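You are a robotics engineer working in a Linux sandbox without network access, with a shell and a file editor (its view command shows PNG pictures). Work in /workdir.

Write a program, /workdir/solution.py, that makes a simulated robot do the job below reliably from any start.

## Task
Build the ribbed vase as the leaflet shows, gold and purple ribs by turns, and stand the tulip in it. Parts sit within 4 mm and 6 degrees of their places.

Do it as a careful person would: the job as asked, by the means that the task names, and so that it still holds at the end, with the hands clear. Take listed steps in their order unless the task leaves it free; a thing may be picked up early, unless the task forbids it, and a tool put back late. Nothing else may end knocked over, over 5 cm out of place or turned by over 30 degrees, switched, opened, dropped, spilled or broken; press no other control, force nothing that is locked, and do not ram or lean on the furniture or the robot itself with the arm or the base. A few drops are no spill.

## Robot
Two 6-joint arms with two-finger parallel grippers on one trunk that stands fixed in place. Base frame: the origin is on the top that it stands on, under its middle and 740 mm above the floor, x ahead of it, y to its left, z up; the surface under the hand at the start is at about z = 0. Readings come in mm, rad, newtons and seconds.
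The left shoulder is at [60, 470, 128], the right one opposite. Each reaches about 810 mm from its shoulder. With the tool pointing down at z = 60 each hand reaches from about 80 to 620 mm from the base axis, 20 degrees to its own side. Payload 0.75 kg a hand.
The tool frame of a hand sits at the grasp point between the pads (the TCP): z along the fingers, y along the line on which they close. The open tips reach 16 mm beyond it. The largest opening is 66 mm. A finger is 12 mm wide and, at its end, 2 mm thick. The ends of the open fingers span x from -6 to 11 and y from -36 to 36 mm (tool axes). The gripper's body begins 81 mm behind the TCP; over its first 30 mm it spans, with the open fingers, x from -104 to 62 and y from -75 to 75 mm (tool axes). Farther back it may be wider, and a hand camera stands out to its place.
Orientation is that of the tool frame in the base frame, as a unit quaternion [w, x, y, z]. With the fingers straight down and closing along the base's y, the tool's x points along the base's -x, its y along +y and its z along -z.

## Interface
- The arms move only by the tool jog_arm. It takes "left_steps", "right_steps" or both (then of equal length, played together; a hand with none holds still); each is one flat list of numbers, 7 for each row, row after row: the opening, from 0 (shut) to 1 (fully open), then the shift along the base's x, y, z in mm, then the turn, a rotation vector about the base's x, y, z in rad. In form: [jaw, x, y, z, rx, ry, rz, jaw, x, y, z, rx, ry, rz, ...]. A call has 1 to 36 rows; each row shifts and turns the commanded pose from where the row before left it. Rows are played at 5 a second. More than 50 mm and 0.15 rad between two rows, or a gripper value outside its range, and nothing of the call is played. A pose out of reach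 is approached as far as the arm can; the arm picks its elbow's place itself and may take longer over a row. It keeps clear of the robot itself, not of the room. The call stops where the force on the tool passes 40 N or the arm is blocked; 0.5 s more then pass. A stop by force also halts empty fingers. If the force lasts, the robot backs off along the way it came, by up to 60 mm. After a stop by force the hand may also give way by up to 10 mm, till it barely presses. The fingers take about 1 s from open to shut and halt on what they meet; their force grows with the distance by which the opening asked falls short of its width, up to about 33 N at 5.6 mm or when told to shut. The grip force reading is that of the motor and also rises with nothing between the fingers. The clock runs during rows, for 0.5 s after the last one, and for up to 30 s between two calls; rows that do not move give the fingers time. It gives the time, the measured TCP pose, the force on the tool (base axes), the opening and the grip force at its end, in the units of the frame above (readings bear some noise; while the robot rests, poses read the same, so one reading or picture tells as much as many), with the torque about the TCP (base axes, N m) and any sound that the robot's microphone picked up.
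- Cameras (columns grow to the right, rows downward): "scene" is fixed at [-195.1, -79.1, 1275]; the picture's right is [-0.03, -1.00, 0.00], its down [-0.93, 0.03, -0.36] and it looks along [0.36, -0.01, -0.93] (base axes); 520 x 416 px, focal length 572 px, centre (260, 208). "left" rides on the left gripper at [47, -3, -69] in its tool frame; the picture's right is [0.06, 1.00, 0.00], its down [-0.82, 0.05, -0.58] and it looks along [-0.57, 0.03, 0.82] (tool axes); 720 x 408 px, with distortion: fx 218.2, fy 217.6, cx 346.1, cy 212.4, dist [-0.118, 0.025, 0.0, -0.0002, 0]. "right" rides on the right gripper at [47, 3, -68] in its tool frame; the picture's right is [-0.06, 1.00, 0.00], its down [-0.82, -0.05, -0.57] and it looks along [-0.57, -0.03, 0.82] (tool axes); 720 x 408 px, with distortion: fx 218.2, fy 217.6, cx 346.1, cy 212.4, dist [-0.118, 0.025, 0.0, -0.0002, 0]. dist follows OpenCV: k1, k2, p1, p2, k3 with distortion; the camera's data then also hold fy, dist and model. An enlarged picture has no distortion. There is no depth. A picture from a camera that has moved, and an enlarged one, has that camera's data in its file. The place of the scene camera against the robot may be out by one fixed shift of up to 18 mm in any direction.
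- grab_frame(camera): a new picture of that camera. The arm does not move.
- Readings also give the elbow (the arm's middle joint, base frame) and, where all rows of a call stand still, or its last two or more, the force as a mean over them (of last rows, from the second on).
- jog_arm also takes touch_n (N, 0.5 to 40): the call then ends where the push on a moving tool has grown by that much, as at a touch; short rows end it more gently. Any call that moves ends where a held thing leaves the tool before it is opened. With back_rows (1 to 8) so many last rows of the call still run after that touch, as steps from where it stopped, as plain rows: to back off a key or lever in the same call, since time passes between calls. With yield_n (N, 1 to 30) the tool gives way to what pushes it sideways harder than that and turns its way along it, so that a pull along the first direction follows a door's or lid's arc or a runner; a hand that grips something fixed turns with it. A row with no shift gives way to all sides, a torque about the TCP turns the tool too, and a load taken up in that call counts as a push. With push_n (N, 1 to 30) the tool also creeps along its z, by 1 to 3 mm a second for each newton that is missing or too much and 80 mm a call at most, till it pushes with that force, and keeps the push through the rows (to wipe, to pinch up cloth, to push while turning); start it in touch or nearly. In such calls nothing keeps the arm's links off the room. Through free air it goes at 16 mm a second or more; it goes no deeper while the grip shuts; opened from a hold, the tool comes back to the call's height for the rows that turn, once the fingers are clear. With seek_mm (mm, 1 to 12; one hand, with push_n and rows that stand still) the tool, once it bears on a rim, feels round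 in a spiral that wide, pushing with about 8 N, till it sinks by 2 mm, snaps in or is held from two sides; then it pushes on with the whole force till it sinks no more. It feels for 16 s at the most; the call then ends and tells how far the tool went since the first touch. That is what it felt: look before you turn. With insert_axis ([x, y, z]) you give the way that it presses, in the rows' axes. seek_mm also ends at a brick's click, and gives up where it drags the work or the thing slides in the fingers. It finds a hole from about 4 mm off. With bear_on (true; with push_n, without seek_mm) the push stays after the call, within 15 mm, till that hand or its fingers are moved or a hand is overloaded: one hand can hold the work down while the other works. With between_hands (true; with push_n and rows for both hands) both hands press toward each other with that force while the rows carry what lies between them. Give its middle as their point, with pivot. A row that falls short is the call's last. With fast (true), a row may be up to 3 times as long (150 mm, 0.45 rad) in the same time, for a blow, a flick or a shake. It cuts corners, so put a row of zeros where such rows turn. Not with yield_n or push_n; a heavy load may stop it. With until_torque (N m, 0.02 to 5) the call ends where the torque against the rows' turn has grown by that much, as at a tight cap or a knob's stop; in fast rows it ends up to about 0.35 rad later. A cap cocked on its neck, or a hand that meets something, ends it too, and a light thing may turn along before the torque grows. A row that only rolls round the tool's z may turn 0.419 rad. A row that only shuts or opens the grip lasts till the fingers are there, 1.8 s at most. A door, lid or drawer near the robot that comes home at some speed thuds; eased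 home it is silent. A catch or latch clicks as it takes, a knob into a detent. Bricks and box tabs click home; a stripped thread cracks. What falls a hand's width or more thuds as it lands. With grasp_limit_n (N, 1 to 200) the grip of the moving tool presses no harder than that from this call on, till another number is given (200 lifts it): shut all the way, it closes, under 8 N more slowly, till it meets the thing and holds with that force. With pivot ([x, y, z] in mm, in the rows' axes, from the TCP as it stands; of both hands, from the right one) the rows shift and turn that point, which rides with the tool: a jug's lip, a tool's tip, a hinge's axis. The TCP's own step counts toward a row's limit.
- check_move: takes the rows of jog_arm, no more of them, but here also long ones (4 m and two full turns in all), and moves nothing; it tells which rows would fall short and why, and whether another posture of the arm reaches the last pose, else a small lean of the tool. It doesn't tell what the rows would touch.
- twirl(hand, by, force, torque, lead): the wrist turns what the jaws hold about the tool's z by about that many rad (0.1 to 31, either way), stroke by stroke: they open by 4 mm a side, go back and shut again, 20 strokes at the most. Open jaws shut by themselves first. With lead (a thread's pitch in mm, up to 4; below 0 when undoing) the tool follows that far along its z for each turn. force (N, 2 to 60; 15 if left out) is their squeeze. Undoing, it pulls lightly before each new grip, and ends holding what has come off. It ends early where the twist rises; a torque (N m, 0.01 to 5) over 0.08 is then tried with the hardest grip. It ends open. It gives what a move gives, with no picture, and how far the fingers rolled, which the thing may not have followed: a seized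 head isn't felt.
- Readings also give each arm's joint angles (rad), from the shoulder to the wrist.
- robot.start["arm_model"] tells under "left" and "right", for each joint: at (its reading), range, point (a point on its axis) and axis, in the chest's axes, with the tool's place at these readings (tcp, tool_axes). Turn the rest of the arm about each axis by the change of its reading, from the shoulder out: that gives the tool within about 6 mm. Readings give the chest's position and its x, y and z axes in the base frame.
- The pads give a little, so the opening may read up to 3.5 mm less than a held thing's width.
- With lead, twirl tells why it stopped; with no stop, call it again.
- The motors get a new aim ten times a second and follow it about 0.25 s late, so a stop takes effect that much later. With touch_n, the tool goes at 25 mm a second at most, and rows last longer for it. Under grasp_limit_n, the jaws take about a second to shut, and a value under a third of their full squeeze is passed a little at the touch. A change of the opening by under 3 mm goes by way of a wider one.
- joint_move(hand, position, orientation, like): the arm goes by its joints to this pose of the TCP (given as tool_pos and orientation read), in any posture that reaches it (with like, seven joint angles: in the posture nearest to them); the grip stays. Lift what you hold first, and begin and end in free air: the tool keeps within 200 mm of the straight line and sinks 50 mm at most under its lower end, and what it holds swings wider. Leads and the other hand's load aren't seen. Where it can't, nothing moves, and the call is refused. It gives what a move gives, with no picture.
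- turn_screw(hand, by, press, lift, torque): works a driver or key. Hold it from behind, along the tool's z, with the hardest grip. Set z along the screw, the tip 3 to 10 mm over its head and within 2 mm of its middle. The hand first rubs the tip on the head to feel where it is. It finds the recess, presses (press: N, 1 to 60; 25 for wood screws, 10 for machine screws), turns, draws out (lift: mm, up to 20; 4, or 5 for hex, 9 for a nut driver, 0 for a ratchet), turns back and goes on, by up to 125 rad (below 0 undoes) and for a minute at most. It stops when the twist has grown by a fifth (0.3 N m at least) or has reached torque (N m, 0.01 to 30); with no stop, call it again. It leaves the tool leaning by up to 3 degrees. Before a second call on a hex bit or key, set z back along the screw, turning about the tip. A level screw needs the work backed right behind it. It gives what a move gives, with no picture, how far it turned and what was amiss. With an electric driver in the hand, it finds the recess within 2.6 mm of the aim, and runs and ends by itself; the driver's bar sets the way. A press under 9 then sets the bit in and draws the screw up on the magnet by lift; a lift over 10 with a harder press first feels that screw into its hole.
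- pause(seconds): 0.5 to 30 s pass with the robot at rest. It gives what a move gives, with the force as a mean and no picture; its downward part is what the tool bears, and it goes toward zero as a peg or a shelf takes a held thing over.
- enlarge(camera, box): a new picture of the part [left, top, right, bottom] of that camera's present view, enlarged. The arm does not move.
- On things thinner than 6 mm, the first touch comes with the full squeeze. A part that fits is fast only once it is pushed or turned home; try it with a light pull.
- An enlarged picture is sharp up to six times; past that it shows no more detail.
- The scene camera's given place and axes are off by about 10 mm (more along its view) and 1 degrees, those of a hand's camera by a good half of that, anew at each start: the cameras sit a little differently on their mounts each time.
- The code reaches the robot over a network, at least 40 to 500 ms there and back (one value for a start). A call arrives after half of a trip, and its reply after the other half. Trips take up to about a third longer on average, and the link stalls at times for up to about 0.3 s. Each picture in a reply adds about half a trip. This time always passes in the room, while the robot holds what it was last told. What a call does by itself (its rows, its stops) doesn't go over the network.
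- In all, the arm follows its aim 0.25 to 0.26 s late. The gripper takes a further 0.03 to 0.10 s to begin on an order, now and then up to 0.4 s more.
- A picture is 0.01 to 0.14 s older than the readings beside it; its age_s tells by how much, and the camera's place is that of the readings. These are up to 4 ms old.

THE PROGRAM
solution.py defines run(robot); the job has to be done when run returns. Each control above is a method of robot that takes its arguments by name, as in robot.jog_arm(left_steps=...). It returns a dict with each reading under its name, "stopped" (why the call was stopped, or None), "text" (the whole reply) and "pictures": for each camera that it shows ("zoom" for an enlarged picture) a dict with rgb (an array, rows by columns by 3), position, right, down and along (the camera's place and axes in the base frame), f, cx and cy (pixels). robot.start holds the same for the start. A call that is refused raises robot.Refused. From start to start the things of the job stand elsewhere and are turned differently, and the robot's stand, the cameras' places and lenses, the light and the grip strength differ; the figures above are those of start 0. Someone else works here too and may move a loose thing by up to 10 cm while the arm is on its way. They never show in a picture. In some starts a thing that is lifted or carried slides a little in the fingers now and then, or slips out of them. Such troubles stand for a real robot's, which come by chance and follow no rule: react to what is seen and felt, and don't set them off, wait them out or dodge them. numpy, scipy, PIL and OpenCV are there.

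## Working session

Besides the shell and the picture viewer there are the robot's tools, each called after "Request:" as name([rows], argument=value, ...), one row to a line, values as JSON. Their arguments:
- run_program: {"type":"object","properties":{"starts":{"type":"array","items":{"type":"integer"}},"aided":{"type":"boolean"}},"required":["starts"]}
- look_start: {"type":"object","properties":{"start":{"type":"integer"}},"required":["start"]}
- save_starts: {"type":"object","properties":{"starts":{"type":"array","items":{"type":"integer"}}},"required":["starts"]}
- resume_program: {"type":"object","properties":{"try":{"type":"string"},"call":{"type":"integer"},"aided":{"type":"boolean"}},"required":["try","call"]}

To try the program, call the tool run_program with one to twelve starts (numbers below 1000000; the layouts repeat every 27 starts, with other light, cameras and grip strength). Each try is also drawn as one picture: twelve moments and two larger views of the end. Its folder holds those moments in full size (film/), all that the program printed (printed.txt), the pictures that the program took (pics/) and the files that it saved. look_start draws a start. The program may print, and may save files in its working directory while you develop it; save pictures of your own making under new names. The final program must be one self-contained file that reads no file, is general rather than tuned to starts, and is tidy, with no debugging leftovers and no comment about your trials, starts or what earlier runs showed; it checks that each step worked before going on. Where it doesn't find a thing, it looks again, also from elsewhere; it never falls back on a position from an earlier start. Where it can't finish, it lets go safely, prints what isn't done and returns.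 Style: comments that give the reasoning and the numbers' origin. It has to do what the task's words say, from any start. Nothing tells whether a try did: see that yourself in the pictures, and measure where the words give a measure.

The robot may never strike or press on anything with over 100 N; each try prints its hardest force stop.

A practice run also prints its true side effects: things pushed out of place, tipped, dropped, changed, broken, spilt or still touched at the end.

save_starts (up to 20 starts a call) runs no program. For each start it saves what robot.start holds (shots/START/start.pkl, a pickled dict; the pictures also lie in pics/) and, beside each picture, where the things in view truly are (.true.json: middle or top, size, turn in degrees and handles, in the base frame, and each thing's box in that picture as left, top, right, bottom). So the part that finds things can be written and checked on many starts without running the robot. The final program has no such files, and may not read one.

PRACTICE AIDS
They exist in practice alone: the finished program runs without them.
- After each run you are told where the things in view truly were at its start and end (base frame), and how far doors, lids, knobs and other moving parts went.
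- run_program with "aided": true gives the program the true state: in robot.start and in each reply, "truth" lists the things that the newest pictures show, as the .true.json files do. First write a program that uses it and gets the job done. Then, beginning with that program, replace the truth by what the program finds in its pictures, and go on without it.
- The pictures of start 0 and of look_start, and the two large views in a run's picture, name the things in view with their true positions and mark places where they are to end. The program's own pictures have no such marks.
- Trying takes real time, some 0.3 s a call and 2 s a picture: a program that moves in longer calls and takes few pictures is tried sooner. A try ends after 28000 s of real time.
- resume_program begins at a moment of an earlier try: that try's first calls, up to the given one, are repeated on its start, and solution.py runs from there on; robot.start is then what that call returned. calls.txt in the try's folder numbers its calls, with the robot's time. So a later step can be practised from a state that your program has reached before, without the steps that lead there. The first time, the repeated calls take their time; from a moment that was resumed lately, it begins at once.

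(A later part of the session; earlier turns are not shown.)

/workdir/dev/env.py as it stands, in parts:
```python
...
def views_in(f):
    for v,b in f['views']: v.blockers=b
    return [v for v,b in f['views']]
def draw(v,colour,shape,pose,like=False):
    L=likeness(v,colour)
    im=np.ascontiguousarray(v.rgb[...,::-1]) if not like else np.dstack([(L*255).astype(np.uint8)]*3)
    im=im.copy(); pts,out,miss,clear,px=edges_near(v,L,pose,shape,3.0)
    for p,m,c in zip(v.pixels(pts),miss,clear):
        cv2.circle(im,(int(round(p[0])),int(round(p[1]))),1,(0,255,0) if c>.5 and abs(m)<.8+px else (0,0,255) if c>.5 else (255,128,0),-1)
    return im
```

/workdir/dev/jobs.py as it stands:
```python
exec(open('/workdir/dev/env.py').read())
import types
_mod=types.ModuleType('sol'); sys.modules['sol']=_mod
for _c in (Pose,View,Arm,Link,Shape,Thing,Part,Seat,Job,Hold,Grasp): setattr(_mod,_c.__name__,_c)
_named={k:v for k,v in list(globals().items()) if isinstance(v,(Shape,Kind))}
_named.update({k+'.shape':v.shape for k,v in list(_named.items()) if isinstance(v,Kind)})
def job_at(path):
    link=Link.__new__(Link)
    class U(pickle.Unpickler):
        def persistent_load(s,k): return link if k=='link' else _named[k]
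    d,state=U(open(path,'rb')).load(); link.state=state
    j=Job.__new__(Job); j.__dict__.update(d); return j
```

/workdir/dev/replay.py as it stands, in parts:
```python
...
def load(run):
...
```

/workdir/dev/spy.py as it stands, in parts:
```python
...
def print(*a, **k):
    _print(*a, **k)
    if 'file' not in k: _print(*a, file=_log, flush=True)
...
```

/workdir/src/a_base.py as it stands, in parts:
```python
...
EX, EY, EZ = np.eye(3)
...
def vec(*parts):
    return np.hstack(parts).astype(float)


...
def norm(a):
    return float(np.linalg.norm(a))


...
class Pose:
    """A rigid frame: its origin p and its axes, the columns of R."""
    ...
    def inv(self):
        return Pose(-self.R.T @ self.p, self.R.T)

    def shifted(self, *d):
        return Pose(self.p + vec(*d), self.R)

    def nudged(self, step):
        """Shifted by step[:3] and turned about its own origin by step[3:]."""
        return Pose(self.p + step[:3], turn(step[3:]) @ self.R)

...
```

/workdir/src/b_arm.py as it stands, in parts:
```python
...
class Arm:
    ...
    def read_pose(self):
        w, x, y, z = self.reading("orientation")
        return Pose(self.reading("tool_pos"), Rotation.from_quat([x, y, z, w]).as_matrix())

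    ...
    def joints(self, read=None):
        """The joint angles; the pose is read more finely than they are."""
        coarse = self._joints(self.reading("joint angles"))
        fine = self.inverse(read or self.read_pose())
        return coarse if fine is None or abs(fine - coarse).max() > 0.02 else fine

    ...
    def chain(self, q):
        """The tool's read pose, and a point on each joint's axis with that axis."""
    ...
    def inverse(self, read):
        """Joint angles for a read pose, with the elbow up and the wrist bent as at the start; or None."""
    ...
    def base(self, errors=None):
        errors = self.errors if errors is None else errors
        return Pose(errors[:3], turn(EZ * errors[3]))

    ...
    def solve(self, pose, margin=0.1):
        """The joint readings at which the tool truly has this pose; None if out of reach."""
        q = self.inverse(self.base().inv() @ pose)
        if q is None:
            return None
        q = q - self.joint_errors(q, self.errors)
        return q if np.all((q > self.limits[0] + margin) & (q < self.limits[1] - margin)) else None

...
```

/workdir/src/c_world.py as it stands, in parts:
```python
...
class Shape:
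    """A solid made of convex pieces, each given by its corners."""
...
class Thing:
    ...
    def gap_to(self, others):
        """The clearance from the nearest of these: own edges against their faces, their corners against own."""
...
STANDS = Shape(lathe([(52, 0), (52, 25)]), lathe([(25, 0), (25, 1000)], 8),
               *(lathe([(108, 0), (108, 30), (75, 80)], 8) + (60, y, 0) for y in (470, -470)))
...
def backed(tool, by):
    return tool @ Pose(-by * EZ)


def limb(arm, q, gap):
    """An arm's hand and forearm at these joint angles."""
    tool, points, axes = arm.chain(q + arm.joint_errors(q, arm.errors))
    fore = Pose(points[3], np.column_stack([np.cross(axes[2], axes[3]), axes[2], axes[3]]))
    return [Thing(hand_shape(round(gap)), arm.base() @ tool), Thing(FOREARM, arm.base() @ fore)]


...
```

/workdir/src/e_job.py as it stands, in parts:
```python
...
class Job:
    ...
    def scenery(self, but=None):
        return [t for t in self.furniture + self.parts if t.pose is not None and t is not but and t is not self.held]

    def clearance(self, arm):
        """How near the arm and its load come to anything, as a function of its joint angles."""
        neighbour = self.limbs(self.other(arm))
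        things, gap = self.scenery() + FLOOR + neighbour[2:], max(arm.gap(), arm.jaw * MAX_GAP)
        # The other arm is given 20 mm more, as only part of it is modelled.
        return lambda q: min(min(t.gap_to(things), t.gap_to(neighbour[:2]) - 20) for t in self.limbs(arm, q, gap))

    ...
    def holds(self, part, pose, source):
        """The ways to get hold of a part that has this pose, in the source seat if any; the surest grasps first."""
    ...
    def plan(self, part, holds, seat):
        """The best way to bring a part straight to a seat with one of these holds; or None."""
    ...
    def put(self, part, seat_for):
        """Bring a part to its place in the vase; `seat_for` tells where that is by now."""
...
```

```bash
cd /workdir; for s in 41 43; do echo "#### $s"; cut -c1-190 runs/021_start$s/spy.txt | uniq | grep -v measure_foot | grep -v "^==" | grep -v " take "; done
```

```text
#### 41
[35 #18] survey fixes [7, 6] leaflet [197.   0.   0.] est [  83.  -310.5   14.7] err [ 0.  -1.5 -0.3] tilt 1/0 yaw 0/-89 | est [  60.2 -112.    17.8] err [  6.2  -2.  -10.2] tilt 91/92 yaw 1
[35 #18] choose gold rib 1 right>270 score -1 at [ 0.  0. 60.] z [ 0.  0. -1.] drop 0
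[99 #42] measure_grip est [  1.3 -61.5 122.6] err [-0.7 -0.5  0.6] tilt 0/0 yaw -91/-91 tip moved [ 2.6  0.1 -0.8] turned [-0.3 -0.   0.4] [0.97]
[133 #55] lower True est [  1.3 -40.2  88.2] err [-0.7 -0.2  0.2] tilt 0/1 yaw -90/-90 calls 12
[160 #66] measure gold rib 1 True est [  0.6 -40.8  88.1] err [-0.4 -0.8  0.1] tilt 0/0 yaw -90/-90 [0.98] off [1.  0.  0.2]
[160 #66] choose gold rib 2 left>air score -3 at [-12.   0.  28.] z [ 1.   0.  -0.3] drop 0
[232 #88] measure_grip est [-50.4  87.  282.5] err [-0.4 -0.   0.5] tilt 30/30 yaw -91/-90 tip moved [-0.3 -0.7  1.9] turned [ 0.6 -0.6 -0. ] [0.96]
[264 #102] choose gold rib 2 right>30 score -4 at [ 0.  0. 70.] z [-0.3  0.  -1. ] drop 0
[286 #114] measure_grip est [ 49.8  27.2 121.5] err [-0.2  0.2  0.5] tilt 0/1 yaw 30/30 tip moved [-2.3  1.7 -0.3] turned [-0.1 -0.   0.4] [0.94]
[324 #130] lower True est [35.5 20.1 88.8] err [0.5 0.1 0.8] tilt 1/0 yaw 30/30 calls 15
[344 #140] measure gold rib 2 True est [35.8 20.1 89.3] err [0.8 0.1 1.3] tilt 1/0 yaw 32/30 [0.91] off [1.1 1.2 0.7]
[344 #140] choose gold rib 3 left>150 score -1 at [ 0.  0. 60.] z [-0.3  0.  -1. ] drop 0
[398 #163] measure_grip est [-52.2  28.4 127.1] err [-1.2 -0.6  1.1] tilt 0/1 yaw 150/150 tip moved [ 0.5 -0.5 -0.8] turned [0.2 0.4 0. ] [0.98]
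[436 #176] lower True est [-36.2  19.6  88.8] err [-0.2  0.6  0.8] tilt 0/0 yaw 150/150 calls 11
[458 #186] measure gold rib 3 True est [-35.5  21.4  89.3] err [0.5 1.4 1.3] tilt 0/0 yaw 156/150 [0.82] off [1.3 1.2 0.2]
[458 #186] choose purple rib 1 right>90 score -10 at [ 6.  0. 90.] z [-0.3  0.  -1. ] drop 0
[546 #213] measure_grip est [ -0.2  58.9 121.5] err [-0.2  0.9  0.5] tilt 1/1 yaw 90/90 tip moved [ 0.4  0.7 -0.1] turned [0.1 0.6 0.3] [0.98]
[582 #227] lower True est [-0.2 41.3 88.7] err [-0.2  0.3  0.7] tilt 1/0 yaw 90/90 calls 13
[609 #238] measure purple rib 1 True est [ 0.  41.  88.6] err [ 0.  -0.   0.6] tilt 0/0 yaw 90/90 [0.99] off [1.2 0.4 0.5]
[609 #238] choose purple rib 2 right>330 score -2 at [ 0.  0. 60.] z [-0.5  0.  -0.9] drop 0
[655 #260] measure_grip est [ 51.  -31.9 123.9] err [-0.   0.1  0.9] tilt 0/0 yaw -30/-30 tip moved [ 0.4  0.8 -0.5] turned [ 0.   0.3 -0.2] [0.81]
[691 #273] lower True est [ 36.4 -20.1  88.8] err [ 0.4 -0.1  0.8] tilt 0/1 yaw -30/-30 calls 12
[713 #283] measure purple rib 2 True est [ 35.7 -21.1  89.2] err [-0.3 -1.1  1.2] tilt 0/0 yaw -30/-30 [0.89] off [0.7 1.  0.5]
[713 #283] choose purple rib 3 right>210 score -2 at [ 0.  0. 60.] z [-0.5  0.  -0.9] drop 0
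[762 #306] measure_grip est [-54.5 -31.  123.2] err [-0.5  0.   0.2] tilt 1/1 yaw -150/-150 tip moved [-1.2  1.1 -2.6] turned [ 0.1 -0.6  0.3] [0.94]
[815 #329] lower True est [-35.7 -19.8  88.4] err [-0.7 -0.8  0.4] tilt 1/1 yaw -150/-150 calls 22
[841 #339] measure purple rib 3 True est [-35.7 -20.5  89. ] err [-0.7 -0.5  1. ] tilt 0/0 yaw -149/-150 [0.98] off [0.9 0.8 0.1]
[841 #339] choose tube right>tube score -4 at [  6.1   0.  155.5] z [-0.9  0.  -0.5] drop 8
[911 #364] measure_grip est [  0.5  -1.1 265.3] err [-0.5 -1.1  1.3] tilt 1/1 yaw -2/-90 tip moved [1.2 1.4 4.1] turned [-1.3  1.   0.9] [1.0]
[971 #389] lower True est [ 0.7 -1.1 97.9] err [ 0.7 -1.1 -0.1] tilt 0/0 yaw -0/-89 calls 24
[996 #399] measure tube True est [-1.4 -0.2 93.6] err [-1.4 -1.2  0.6] tilt 1/0 yaw 1/-89 [0.93] off [1.3 0.4 1.2]
[1007 #405] measure collar True est [  83.5 -310.1   14.9] err [ 0.5 -1.1 -0.1] tilt 0/0 yaw -0/-89 [0.98]
[1007 #405] choose collar right>collar score -1 at [ 0.   0.  17.5] z [ 0.  0. -1.] drop 0
[1058 #424] measure_grip est [ -3.1  -2.3 195.5] err [-0.1 -1.3 -0.5] tilt 1/0 yaw 45/-44 tip moved [0.2 1.8 1.1] turned [0.9 0.4 0.2] [0.88]
[1094 #439] lower True est [  1.4   2.  148.4] err [-0.6 -1.  -0.6] tilt 1/0 yaw 45/-44 calls 14
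[1116 #449] measure collar True est [ -0.3   1.3 149.4] err [-1.3 -0.7  0.4] tilt 0/0 yaw -1/-44 [0.75] off [1.2 0.7 0.3]
[1133 #455] measure tulip True est [  54.3 -109.5   28.8] err [ 0.3 -0.5  0.8] tilt 92/92 yaw 121/121 [0.9]
[1133 #455] choose tulip right>tulip score -4 at [  4.7   0.  165.7] z [-0.9  0.  -0.3] drop 15
[1188 #472] measure_grip est [ -2.8  -0.6 297.7] err [ 0.2 -1.6  1.7] tilt 2/2 yaw -119/-107 tip moved [-2.   2.5  5.9] turned [-0.5 -1.9  0.4] [0.92]
[1241 #494] lower True est [ -0.5   0.4 143.6] err [-0.5 -0.6  1.6] tilt 0/0 yaw -120/-108 calls 21
[1261 #504] measure tulip True est [ -2.1   3.4 130.4] err [-0.1  0.4  1.4] tilt 3/3 yaw -0/-102 [0.9] off [3.9 1.1 3.2]
#### 43
[36 #18] survey fixes [6, 5] leaflet [212.   0.   0.] est [   9.9 -370.     7.2] err [-1.1  2.   0.2] tilt 2/0 yaw -0/-140 | est [115.9 -62.1  17. ] err [-2.1 -4.1 -1. ] tilt 96/85 yaw -40/-
[36 #18] choose gold rib 1 right>270 score -0 at [ 0.  0. 60.] z [ 0.  0. -1.] drop 0
[99 #43] measure_grip est [  1.9 -60.7 121.8] err [-0.1 -0.7 -0.2] tilt 0/0 yaw -90/-90 tip moved [ 2.8 -0.9  0.2] turned [-0.1  0.2 -0. ] [0.76]
[139 #59] lower True est [  0.  -40.9  88.3] err [-1.   0.1  0.3] tilt 0/0 yaw -90/-90 calls 15
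[167 #70] measure gold rib 1 True est [ -0.2 -41.3  88.2] err [-0.2 -0.3  0.2] tilt 1/0 yaw -90/-90 [0.96] off [0.1 0.2 0.6]
[167 #70] choose gold rib 2 left>air score -3 at [-12.   0.  28.] z [ 1.   0.  -0.3] drop 0
a move was cut short: out of reach
[196 #73] choose gold rib 2 left>air score -5 at [-12.   0.  28.] z [ 0.8  0.  -0.6] drop 0
[256 #93] measure_grip est [ 17.6  94.4 286. ] err [-0.4  0.4  1. ] tilt 11/11 yaw -90/-90 tip moved [-0.5 -0.1  1.7] turned [0.1 0.  0.3] [0.94]
[293 #108] choose gold rib 2 right>30 score -5 at [ 0.  0. 80.] z [-0.5  0.  -0.9] drop 0
[316 #120] measure_grip est [ 52.3  29.7 122.5] err [0.3 0.7 0.5] tilt 1/1 yaw 29/30 tip moved [-0.9  0.8 -1.4] turned [0.2 0.5 0.2] [0.89]
[356 #136] lower True est [36.  21.  88.8] err [-0.  -0.   0.8] tilt 0/0 yaw 30/31 calls 15
[376 #146] measure gold rib 2 True est [36.3 20.8 89.4] err [ 0.3 -0.2  1.4] tilt 1/0 yaw 32/31 [0.89] off [0.7 1.3 0.7]
[376 #146] choose gold rib 3 left>150 score -1 at [ 0.  0. 60.] z [-0.3  0.  -1. ] drop 0
[436 #171] measure_grip est [-49.2  28.3 127.4] err [-1.2 -0.7  0.4] tilt 1/1 yaw 149/149 tip moved [ 0.1 -0.7 -1.9] turned [0.2 0.1 0.2] [1.0]
[488 #190] lower True est [-36.4  19.2  88.9] err [-1.4  0.2  0.9] tilt 0/1 yaw 150/150 calls 17
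[510 #200] measure gold rib 3 True est [-35.1  21.5  90.1] err [-0.1  1.5  2.1] tilt 0/0 yaw 156/150 [0.8] off [1.3 2.  0.3]
[510 #200] choose purple rib 1 right>90 score -9 at [ 6.  0. 60.] z [-0.3  0.  -1. ] drop 0
[610 #226] measure_grip est [ -1.   60.  122.7] err [-0.  -0.   0.7] tilt 0/0 yaw 90/91 tip moved [-0.5 -1.  -0.5] turned [-0.  -0.1 -0.1] [1.0]
[671 #251] lower True est [ 0.7 41.1 88.2] err [-0.3  0.1  0.2] tilt 0/0 yaw 90/91 calls 23
[703 #262] measure purple rib 1 True est [ 0.6 41.2 88.7] err [-0.4  0.2  0.7] tilt 0/0 yaw 90/91 [0.98] off [1.  0.5 0.4]
[703 #262] choose purple rib 2 right>330 score -2 at [ 0.  0. 60.] z [-0.5  0.  -0.9] drop 0
[756 #286] measure_grip est [ 50.7 -29.8 125.8] err [0.7 0.2 0.8] tilt 1/1 yaw -29/-29 tip moved [-0.3  1.5 -0.5] turned [-0.4  0.2 -0.6] [0.96]
[796 #301] lower True est [ 36.4 -20.4  88.7] err [ 0.4 -0.4  0.7] tilt 1/0 yaw -30/-30 calls 14
[818 #311] measure purple rib 2 True est [ 36.  -20.2  88.6] err [-0.   0.8  0.6] tilt 1/0 yaw -29/-30 [0.89] off [1.4 0.5 0.9]
[818 #311] choose purple rib 3 right>210 score -2 at [ 0.  0. 60.] z [-0.5  0.  -0.9] drop 0
[869 #334] measure_grip est [-52.4 -32.2 124.4] err [-1.4 -0.2  1.4] tilt 1/1 yaw -150/-149 tip moved [ 0.3 -0.8 -1.7] turned [-0.1 -0.5  0.5] [0.97]
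[903 #346] lower True est [-36.2 -19.3  88.6] err [-1.2 -0.3  0.6] tilt 1/1 yaw -150/-149 calls 11
[926 #356] measure purple rib 3 True est [-35.6 -20.3  89. ] err [-0.6 -0.3  1. ] tilt 1/0 yaw -150/-149 [0.89] off [1.  0.9 0.8]
[926 #356] choose tube right>tube score -4 at [  6.1   0.  155.5] z [-0.9  0.  -0.5] drop 8
[1004 #381] measure_grip est [  4.2  -4.9 262. ] err [-0.8 -0.9  1. ] tilt 1/1 yaw 151/60 tip moved [-0.2 -2.8 -0. ] turned [0.7 0.6 0.4] [0.96]
[1059 #402] lower True est [-0.5 -1.4 99.9] err [-1.5 -1.4  0.9] tilt 0/1 yaw 150/60 calls 20
[1087 #413] measure tube True est [ 0.4  0.4 94. ] err [-0.6 -0.6  1. ] tilt 0/0 yaw 0/59 [0.97] off [0.8 0.8 0.4]
[1102 #419] measure collar True est [  10.6 -373.3    6.9] err [-0.4 -1.3 -0.1] tilt 1/0 yaw -1/-140 [0.79]
[1102 #419] choose collar right>collar score -0 at [ 0.   0.  17.5] z [ 0.  0. -1.] drop 0
a move was cut short: out of reach
[1121 #425] choose collar right>collar score -0 at [ 0.   0.  17.5] z [ 0.  0. -1.] drop 0
a move was cut short: out of reach
[1128 #430] choose collar right>collar score -2 at [ 0.   0.  19.5] z [ 0.  0. -1.] drop 0
a move was cut short: out of reach
[1137 #435] choose collar right>collar score -2 at [ 0.   0.  19.5] z [ 0.  0. -1.] drop 0
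a move was cut short: out of reach
[1146 #440] choose collar right>collar score -4 at [ 0.   0.  19.5] z [-0.3  0.  -0.9] drop 0
[1194 #459] measure_grip est [ -1.8   1.9 199.7] err [-0.8 -1.1  0.7] tilt 2/2 yaw -30/-168 tip moved [ 0.  -0.4  1.3] turned [-0.2 -0.  -0. ] [0.95]
[1226 #471] lower True est [ -0.7   2.2 148.7] err [-1.7 -1.8 -0.3] tilt 1/0 yaw -30/-168 calls 11
[1247 #481] measure collar True est [  0.1   0.9 149.4] err [-0.9 -0.1  0.4] tilt 0/0 yaw 1/-169 [0.73] off [1.3 0.7 0.5]
[1259 #487] measure tulip True est [121.1 -63.   19.6] err [-0.9 -2.   1.6] tilt 86/85 yaw -41/-43 [0.94]
[1259 #487] choose tulip right>tulip score -12 at [  8.   0. 136.] z [-1.  0. -0.] drop 36
[1328 #506] measure_grip est [ -3.6  -0.3 296. ] err [-0.6 -1.3  2. ] tilt 1/1 yaw -148/-173 tip moved [-0.9  1.4  0.3] turned [ 1.   0.4 -0.8] [0.96]
[1371 #522] lower True est [  0.1   0.7 164.8] err [-0.9 -1.3  1.8] tilt 0/0 yaw -150/-175 calls 15
[1398 #533] measure tulip True est [ -0.7   3.7 130.2] err [0.3 0.7 1.2] tilt 3/3 yaw -1/-178 [0.85] off [4.2 1.  3.4]
```

```bash
cd /workdir; cat >> dev/jobs.py <<'E'
class Rp:
    class Refused(Exception): pass
    def __init__(s,L,i,stop): s.L,s.i,s.stop=L,i,stop
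    def __getattr__(s,name):
        def f(**k):
            if s.i>=s.stop or s.L[s.i+1][0]!=name: raise End(f'{s.i} wants {name}')
            s.i+=1; return s.L[s.i][2]
        return f
_LOGS={}
def upto(run,call,first=None):
    """the job as it was after this call, replayed with the present sources from the part's start"""
    L=_LOGS.setdefault(run,None) or load(run); _LOGS[run]=L
    ns=sorted(int(f.split('job')[-1][:-4]) for f in glob.glob(f'/workdir/runs/{run}/job*.pkl'))
    k=max(i for i,n in enumerate(ns) if n<=(call if first is None else first)); j=job_at(f'/workdir/runs/{run}/job{ns[k]}.pkl')
    j.link.robot=Rp(L,ns[k],call); part=j.parts[k]
    j.seat_for=functools.partial(j.slot,(270,30,150,90,330,210)[k]) if k<6 else functools.partial(j.middle_seat,part)
    j.part=part
    try: j.put(part,j.seat_for)
    except (End,Trouble) as e: print('replay ended:',e)
    return j
E
python3 - <<'E'
import pickle
L=pickle.load(open('/workdir/runs/021_start43/log.pkl','rb'))
import numpy as np
np.set_printoptions(precision=2,suppress=True,linewidth=200)
for i,(n,k,r) in enumerate(L):
    if 'out of reach' in r.get('text',''):
        side='left' if 'left_steps' in k else 'right'
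        print(i,side,len(k[side+'_steps'])//7,[l for l in r['text'].split('\n') if ':' not in l[:24] or 'reach' in l],r['stopped'],L[i-1][2].get(side+'_joint angles'),r[side+'_joint angles'],r[side+'_tool_pos'])
print(L[0][2]['arm_model']['right']['range'],L[0][2]['arm_model']['left']['range'])
E
```

```text
73 left 36 ["left hand out of reach, approached as far as the arm can: row 29 (row 29: the arm would meet the robot's body; short by 9.0 mm and 0.0 rad)", "left joints allow a turn about the tool's z of: [0.0, -0.698]"] None [0.995, -0.206, 0.0, 1.836, -0.539, 1.773, 0.766] [1.904, 0.489, 0.0, 1.873, -1.201, 1.574, 2.367] [120.7, 75.9, 101.3]
425 right 8 ["right hand out of reach, approached as far as the arm can: row 1 (row 1: the arm would meet the robot's body; short by 7.0 mm and 0.017 rad)", "right joints allow a turn about the tool's z of: [5.061, -0.873]"] None [-0.014, -0.447, 0.0, 2.623, 0.014, 0.984, -2.077] [-0.019, -0.449, 0.0, 2.627, 0.014, 0.972, -2.086] [227.8, -470.7, 53.0]
430 right 8 ["right hand out of reach, approached as far as the arm can: row 1 (row 1: the arm would meet the robot's body; short by 7.0 mm and 0.017 rad)", "right joints allow a turn about the tool's z of: [5.061, -0.873]"] None [-0.016, -0.447, 0.0, 2.621, 0.012, 0.991, -2.082] [-0.019, -0.447, 0.0, 2.621, 0.012, 0.983, -2.087] [227.7, -471.0, 54.0]
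435 right 8 ["right hand out of reach, approached as far as the arm can: row 1 (row 1: the arm would meet the robot's body; short by 5.0 mm and 0.0 rad)", "right joints allow a turn about the tool's z of: [5.061, -0.873]"] None [-0.016, -0.454, 0.0, 2.615, 0.016, 1.004, -2.082] [-0.012, -0.447, 0.0, 2.625, 0.01, 0.977, -2.079] [227.5, -470.2, 53.3]
440 right 8 ["right hand out of reach, approached as far as the arm can: row 1 (row 1: the arm would meet the robot's body; short by 6.0 mm and 0.017 rad)", "right joints allow a turn about the tool's z of: [5.061, -0.873]"] None [-0.01, -0.447, 0.0, 2.616, 0.014, 0.998, -2.077] [-0.014, -0.442, 0.0, 2.623, 0.016, 0.983, -2.079] [227.0, -469.6, 52.9]
[[-3.05433, 3.05433], [-1.81514, 1.22173], [0.0, 0.0], [0.03491, 3.10669], [-3.05433, 3.05433], [-1.8326, 2.19911], [-3.05433, 3.05433]] [[-3.05433, 3.05433], [-1.81514, 1.22173], [0.0, 0.0], [0.03491, 3.10669], [-3.05433, 3.05433], [-1.8326, 2.19911], [-3.05433, 3.05433]]
```

```bash
cd /workdir; cat > /tmp/t.py <<'E'
exec(open('/workdir/dev/jobs.py').read())
L=pickle.load(open('/workdir/runs/021_start43/log.pkl','rb'))
j=job_at('runs/021_start43/job413.pkl')
st=j.furniture[-2]
for i,side in ((73,0),(425,1),(440,1)):
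    a=j.arms[side]; j.link.state.update(L[i-1][2]); q0=a.joints(); pose=a.read_pose()
    rows=np.array(L[i][1][a.side+'_steps']).reshape(-1,7)
    for k,r in enumerate(rows):
        pose=pose.nudged(r[1:]); q=a.inverse(pose)
        hand,fore=limb(a,q,r[0]*66)
        pcs=[Thing(Shape(p),st.pose) for p in STANDS.pieces]
        tool,pts,axes=a.chain(q); el=a.base()(pts[2]); sh=a.base()(pts[0])
        P=hand.pose(hand.shape.points); t=np.clip((P-sh)@(el-sh)/norm(el-sh)**2,0,1); d=np.linalg.norm(P-sh-t[:,None]*(el-sh),axis=1).min()
        if i!=73 and k in(0,3,7) or i==73 and k>22: print(i,k+1,pose.p,[round(hand.gap_to([p])) for p in pcs],[round(fore.gap_to([p])) for p in pcs],'upper',round(d), 'axis',round(np.linalg.norm((a.base().inv()(P)-a.shoulder)[:,:2],axis=1).min()))
E
python3 /tmp/t.py
```

```text
73 24 [117.8  75.5 146.3] [40, 15, 40, 40] [40, 31, 40, 40] upper 223 axis 311
73 25 [118.1  77.  126.4] [40, 16, 40, 40] [40, 31, 40, 40] upper 220 axis 310
73 26 [118.4  78.1 116.5] [40, 16, 40, 40] [40, 31, 40, 40] upper 219 axis 309
73 27 [118.5  78.5 112.6] [40, 17, 40, 40] [40, 31, 40, 40] upper 218 axis 308
73 28 [118.3  77.5 106.6] [39, 16, 40, 40] [40, 31, 40, 40] upper 218 axis 309
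73 29 [118.1  77.5  89.9] [29, 16, 40, 40] [40, 30, 40, 40] upper 216 axis 309
73 30 [118.1  77.7  73.5] [21, 16, 40, 40] [40, 30, 40, 40] upper 215 axis 309
73 31 [118.1  77.7  65.4] [20, 16, 40, 40] [40, 30, 40, 40] upper 214 axis 309
73 32 [118.   77.3  62.5] [21, 16, 40, 40] [40, 29, 40, 40] upper 214 axis 309
73 33 [118.   77.3  62.5] [21, 16, 40, 40] [40, 29, 40, 40] upper 214 axis 309
73 34 [118.   77.3  62.5] [21, 16, 40, 40] [40, 29, 40, 40] upper 214 axis 309
73 35 [118.   77.3  62.5] [21, 16, 40, 40] [40, 29, 40, 40] upper 214 axis 309
73 36 [117.5  75.6  69.1] [18, 15, 40, 40] [40, 29, 40, 40] upper 214 axis 310
425 1 [ 224.  -471.    42.5] [40, 40, 40, 21] [40, 40, 40, 40] upper 93 axis 93
425 4 [ 224.  -471.9   27.1] [40, 40, 40, 13] [40, 40, 40, 40] upper 93 axis 93
425 8 [ 227.4 -471.    31.2] [40, 40, 40, 16] [40, 40, 40, 40] upper 95 axis 94
440 1 [ 223.7 -470.3   44.6] [40, 40, 40, 22] [40, 40, 40, 40] upper 93 axis 93
440 4 [ 223.9 -471.5   29.1] [40, 40, 40, 14] [40, 40, 40, 40] upper 93 axis 93
440 8 [ 227.2 -470.6   33.3] [40, 40, 40, 18] [40, 40, 40, 40] upper 95 axis 95
```

```bash
cd /workdir; cat > /tmp/t2.py <<'E'
exec(open('/workdir/dev/jobs.py').read())
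def why(j,seat):
    part=j.held; hold=next(j.holds(part,part.pose,None)); arm=hold.arm; grasp=hold.grasp
    home=seat.pose@hold.tool; gate=home.shifted(seat.gate); things=j.scenery(part)
    for tool,gap in [(gate, grasp.width), (home.shifted(0, 0, seat.gate[2] - 6), grasp.width),(home, grasp.release), (backed(home, hold.clear), grasp.release)]:
        q=arm.solve(tool); q0=arm.solve(tool,-1)
        print(np.round(q0,2).tolist(),q is not None,[(i,round(g)) for i,t in enumerate(things) if (g:=limb(arm,q0,gap)[0].gap_to([t]))<12],[(i,round(g)) for i,t in enumerate(things) if (g:=limb(arm,q0,gap)[1].gap_to([t]))<20])
    print(arm.limits)
j=upto('021_start56',99); why(j,j.seat_for())
j=upto('021_start56',289); why(j,j.seat_for()); pickle.dump(0,open('/tmp/x','wb'))
a=j.holder; cl=j.clearance(a); q=a.joints(); print('now',q,cl(q))
p=j.plan(j.held,j.holds(j.held,j.held.pose,None),j.held.origin); g=a.solve(p.seat.pose.shifted(p.seat.gate)@j.grip.inv(),0.05); print('goal',g,cl(g))
for up in (0,20,50,80,110,140): 
    qq=a.solve(a.pose().shifted(up*EZ),-1); print(up,qq,qq is not None and cl(qq))
for out in (20,40,60,80): 
    qq=a.solve(a.pose().shifted(out*EY),-1); print(out,qq,qq is not None and cl(qq))
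j=upto('021_start52',199); why(j,j.seat_for())
E
time python3 /tmp/t2.py
```

```text
the gold rib 2 has slid too far in the fingers
replay ended: 99 wants jog_arm
[-1.2, 0.89, 0.67, 0.07, 1.59, 1.4] True [] []
[-1.24, 0.9, 0.67, 0.07, 1.58, 1.37] True [(8, 10)] []
[-1.24, 0.91, 0.75, 0.07, 1.49, 1.37] True [(8, 11)] []
[-1.24, 0.94, 0.4, 0.07, 1.81, 1.37] False [] []
[[-3.1 -1.6  0.3 -3.1  0.3 -3.1]
 [ 3.1  1.4  2.9  3.1  2.2  3.1]]
the purple rib 1 has slid too far in the fingers
the right arm has no clear way
the right arm has no clear way
the right arm has no clear way
the right arm has no clear way
the right arm has no clear way
the right arm has no clear way
the right arm has no clear way
the right arm has no clear way
the right arm has no clear way
the right arm has no clear way
the right arm has no clear way
replay ended: the purple rib 1 is not in its place
[1.28, 1.01, 0.39, -0.06, 1.98, 2.82] False [] []
[1.28, 0.89, 0.63, -0.06, 1.86, 2.82] True [] []
[1.28, 0.9, 0.72, -0.05, 1.77, 2.83] True [(9, 8), (10, 6)] []
[1.28, 0.98, 0.43, -0.06, 1.98, 2.81] True [] []
[[-3.1 -1.6  0.3 -3.1  0.3 -3.1]
 [ 3.1  1.4  2.9  3.1  2.2  3.1]]
now [ 1.3  1.   0.4 -0.1  1.9  2.8] 16.202046578694002
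goal [ 1.3  0.   1.9 -0.3  1.2  1.4] 16.9957705310036
0 [ 1.3  1.   0.5 -0.1  1.9  2.8] 16.661318142867117
20 [ 1.3  1.   0.3 -0.1  2.   2.8] 16.73070570687299
50 None False
80 None False
110 None False
140 None False
20 None False
40 None False
60 None False
80 None False
the purple rib 1 has slid too far in the fingers
the right arm has no clear way
the right arm has no clear way
the right arm has no clear way
the right arm has no clear way
the right arm has no clear way
the right arm has no clear way
the right arm has no clear way
the right arm has no clear way
the right arm has no clear way
the right arm has no clear way
the right arm has no clear way
replay ended: the purple rib 1 is not in its place
[1.29, 1.02, 0.35, -0.06, 2.0, 2.8] False [] []
[1.28, 0.89, 0.61, -0.05, 1.88, 2.8] True [] []
[1.28, 0.89, 0.7, -0.05, 1.78, 2.81] True [(9, 10), (10, 8)] []
[1.29, 0.99, 0.37, -0.06, 2.01, 2.8] False [] []
[[-3.1 -1.6  0.3 -3.1  0.3 -3.1]
 [ 3.1  1.4  2.9  3.1  2.2  3.1]]
real	6m59.548s
user	6m55.976s
sys	0m0.924s
```

```bash
cd /workdir; cat >> dev/jobs.py <<'E'
FITS=[]; _fit0=fit
def fit(views,colour,shape,guess,spread,pivot=None):
    r=_fit0(views,colour,shape,guess,spread,pivot)
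    FITS.append(dict(by=sys._getframe(1).f_code.co_name,views=[(v,[Thing(b.shape,b.pose) for b in v.blockers]) for v in views],colour=colour,shape=shape,guess=guess,spread=spread,pivot=pivot,result=r)); return r
def show(f,pose=None,path='/tmp/a.png'):
    ims=[draw(v,f['colour'],f['shape'],pose or f['result'][0],like) for v in views_in(f) for like in (False,True)]
    h=400; ims=[cv2.resize(i,(i.shape[1]*h//i.shape[0],h),interpolation=cv2.INTER_AREA if i.shape[0]>h else cv2.INTER_LINEAR) for i in ims]
    cv2.imwrite(path,np.hstack(ims))
E
rm -f /tmp/a.png; cat > /tmp/t3.py <<'E'
exec(open('/workdir/dev/jobs.py').read())
j=upto('021_start62',171,170); f=FITS[-1]; show(f); print(f['result'][1],[v.pose.p for v in views_in(f)])
pickle.dump(f,open('/tmp/f.pkl','wb'))
E
time python3 /tmp/t3.py
```

```text
0.7788461538461539 [array([ 48.7, 165.2, 199.3]), array([-78.4, 178.6, 204.2])]
real	0m16.622s
user	0m14.541s
sys	0m1.891s
```

View /tmp/a.png

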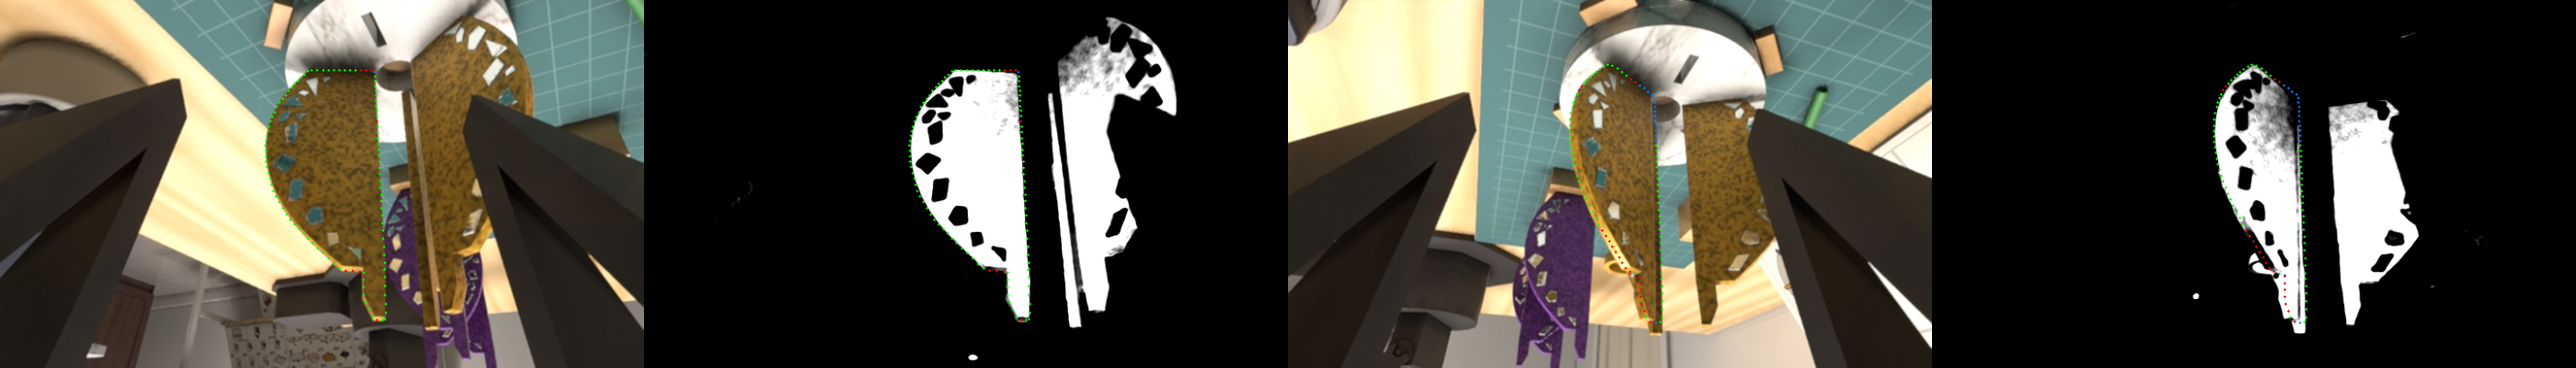

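```bash
cd /workdir; cat > /tmp/t4.py <<'E'
exec(open('/workdir/dev/jobs.py').read())
for run,call in (('021_start62',171),('021_start56',243),('021_start62',119),('021_start62',396),('021_start62',444),('021_start62',500),('021_start59',442)):
    j=upto(run,call,call-1); f=FITS[-1]; p=j.part
    key={"gold": "gold vase rib", "purple": "purple vase rib", "teal": "tube", "yellow": "collar", "tulip": "tulip"}[p.kind.colour]
    T=j.link.state['truth']; F=vec([t for t in T if 'foot' in t['name']][0]['centre'])*[1,1,0] if any('foot' in t['name'] for t in T) else None
    B=np.round(-j.arms[1].base().p/5)*5*[1,1,0]; B[0]=round((B[0]-15)/50)*50+15; B[1]=round(B[1]/50)*50
    for spread,pivot in (((4,)*6,None),((1,1,4,3,3,0.7),Pose(f['guess'].p)),((0.5,0.5,4,2,2,0.5),Pose(f['guess'].p))):
        pose,sh=_fit0(views_in(f),f['colour'],f['shape'],f['guess'],spread,pivot); c=pose(p.shape.centre)
        t=min((t for t in T if key in t['name']),key=lambda t:norm(vec(t['centre'])-B-c))
        print(run,p.name,'err',c-vec(t['centre'])+B,'yaw',round(math.degrees(math.atan2(pose.R[1,0],pose.R[0,0]))),t['yaw'],'share %.2f'%sh,'foot',j.foot.pose.p[:2],F is not None and (F-B)[:2])
E
time python3 /tmp/t4.py
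```

```text
021_start62 gold rib 3 err [0.4 1.4 1.8] yaw 154 149.0 share 0.78 foot [ 0.2 -0.7] [ 1. -1.]
021_start62 gold rib 3 err [0.7 2.  1.7] yaw 150 149.0 share 0.76 foot [ 0.2 -0.7] [ 1. -1.]
021_start62 gold rib 3 err [0.9 2.2 1.7] yaw 149 149.0 share 0.75 foot [ 0.2 -0.7] [ 1. -1.]
replay ended: 243 wants jog_arm
021_start56 gold rib 3 err [0.3 1.6 1.8] yaw 155 150.0 share 0.78 foot [-0.  -0.8] [0. 1.]
021_start56 gold rib 3 err [0.7 2.3 1.5] yaw 151 150.0 share 0.76 foot [-0.  -0.8] [0. 1.]
021_start56 gold rib 3 err [0.4 1.5 1. ] yaw 151 150.0 share 0.73 foot [-0.  -0.8] [0. 1.]
021_start62 gold rib 2 err [0.3 0.1 0.5] yaw 29 29.0 share 0.83 foot [0.1 0.8] [ 1. -1.]
021_start62 gold rib 2 err [0.2 0.3 0.5] yaw 30 29.0 share 0.81 foot [0.1 0.8] [ 1. -1.]
021_start62 gold rib 2 err [0.  0.6 0.5] yaw 30 29.0 share 0.77 foot [0.1 0.8] [ 1. -1.]
021_start62 tube err [ 0.2 -0.7  0.4] yaw -1 43.0 share 0.90 foot [ 0.9 -0.6] [1. 0.]
021_start62 tube err [-0.2  0.1  0.3] yaw -1 43.0 share 0.93 foot [ 0.9 -0.6] [1. 0.]
021_start62 tube err [-0.2  0.1  0.3] yaw -1 43.0 share 0.93 foot [ 0.9 -0.6] [1. 0.]
021_start62 collar err [-1.3 -0.6  0.3] yaw -1 115.0 share 0.77 foot [ 0.9 -0.6] [1. 0.]
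021_start62 collar err [-1.3 -0.6  0.3] yaw -1 115.0 share 0.77 foot [ 0.9 -0.6] [1. 0.]
021_start62 collar err [-1.2 -0.6  0.2] yaw -1 115.0 share 0.77 foot [ 0.9 -0.6] [1. 0.]
021_start62 tulip err [-0.2 -0.1  1.3] yaw -3 38.0 share 0.79 foot [ 0.9 -0.6] [1. 0.]
021_start62 tulip err [-0.9  0.8  1.2] yaw -1 38.0 share 0.80 foot [ 0.9 -0.6] [1. 0.]
021_start62 tulip err [-0.9  0.8  1.2] yaw -1 38.0 share 0.80 foot [ 0.9 -0.6] [1. 0.]
021_start59 collar err [-1.3 -0.4  0.2] yaw 1 137.0 share 0.75 foot [0.5 0.8] [1. 2.]
021_start59 collar err [-1.2 -0.4  0.2] yaw 0 137.0 share 0.74 foot [0.5 0.8] [1. 2.]
021_start59 collar err [-0.9 -0.4  0. ] yaw 0 137.0 share 0.70 foot [0.5 0.8] [1. 2.]
real	2m13.150s
user	2m9.720s
sys	0m2.655s
```

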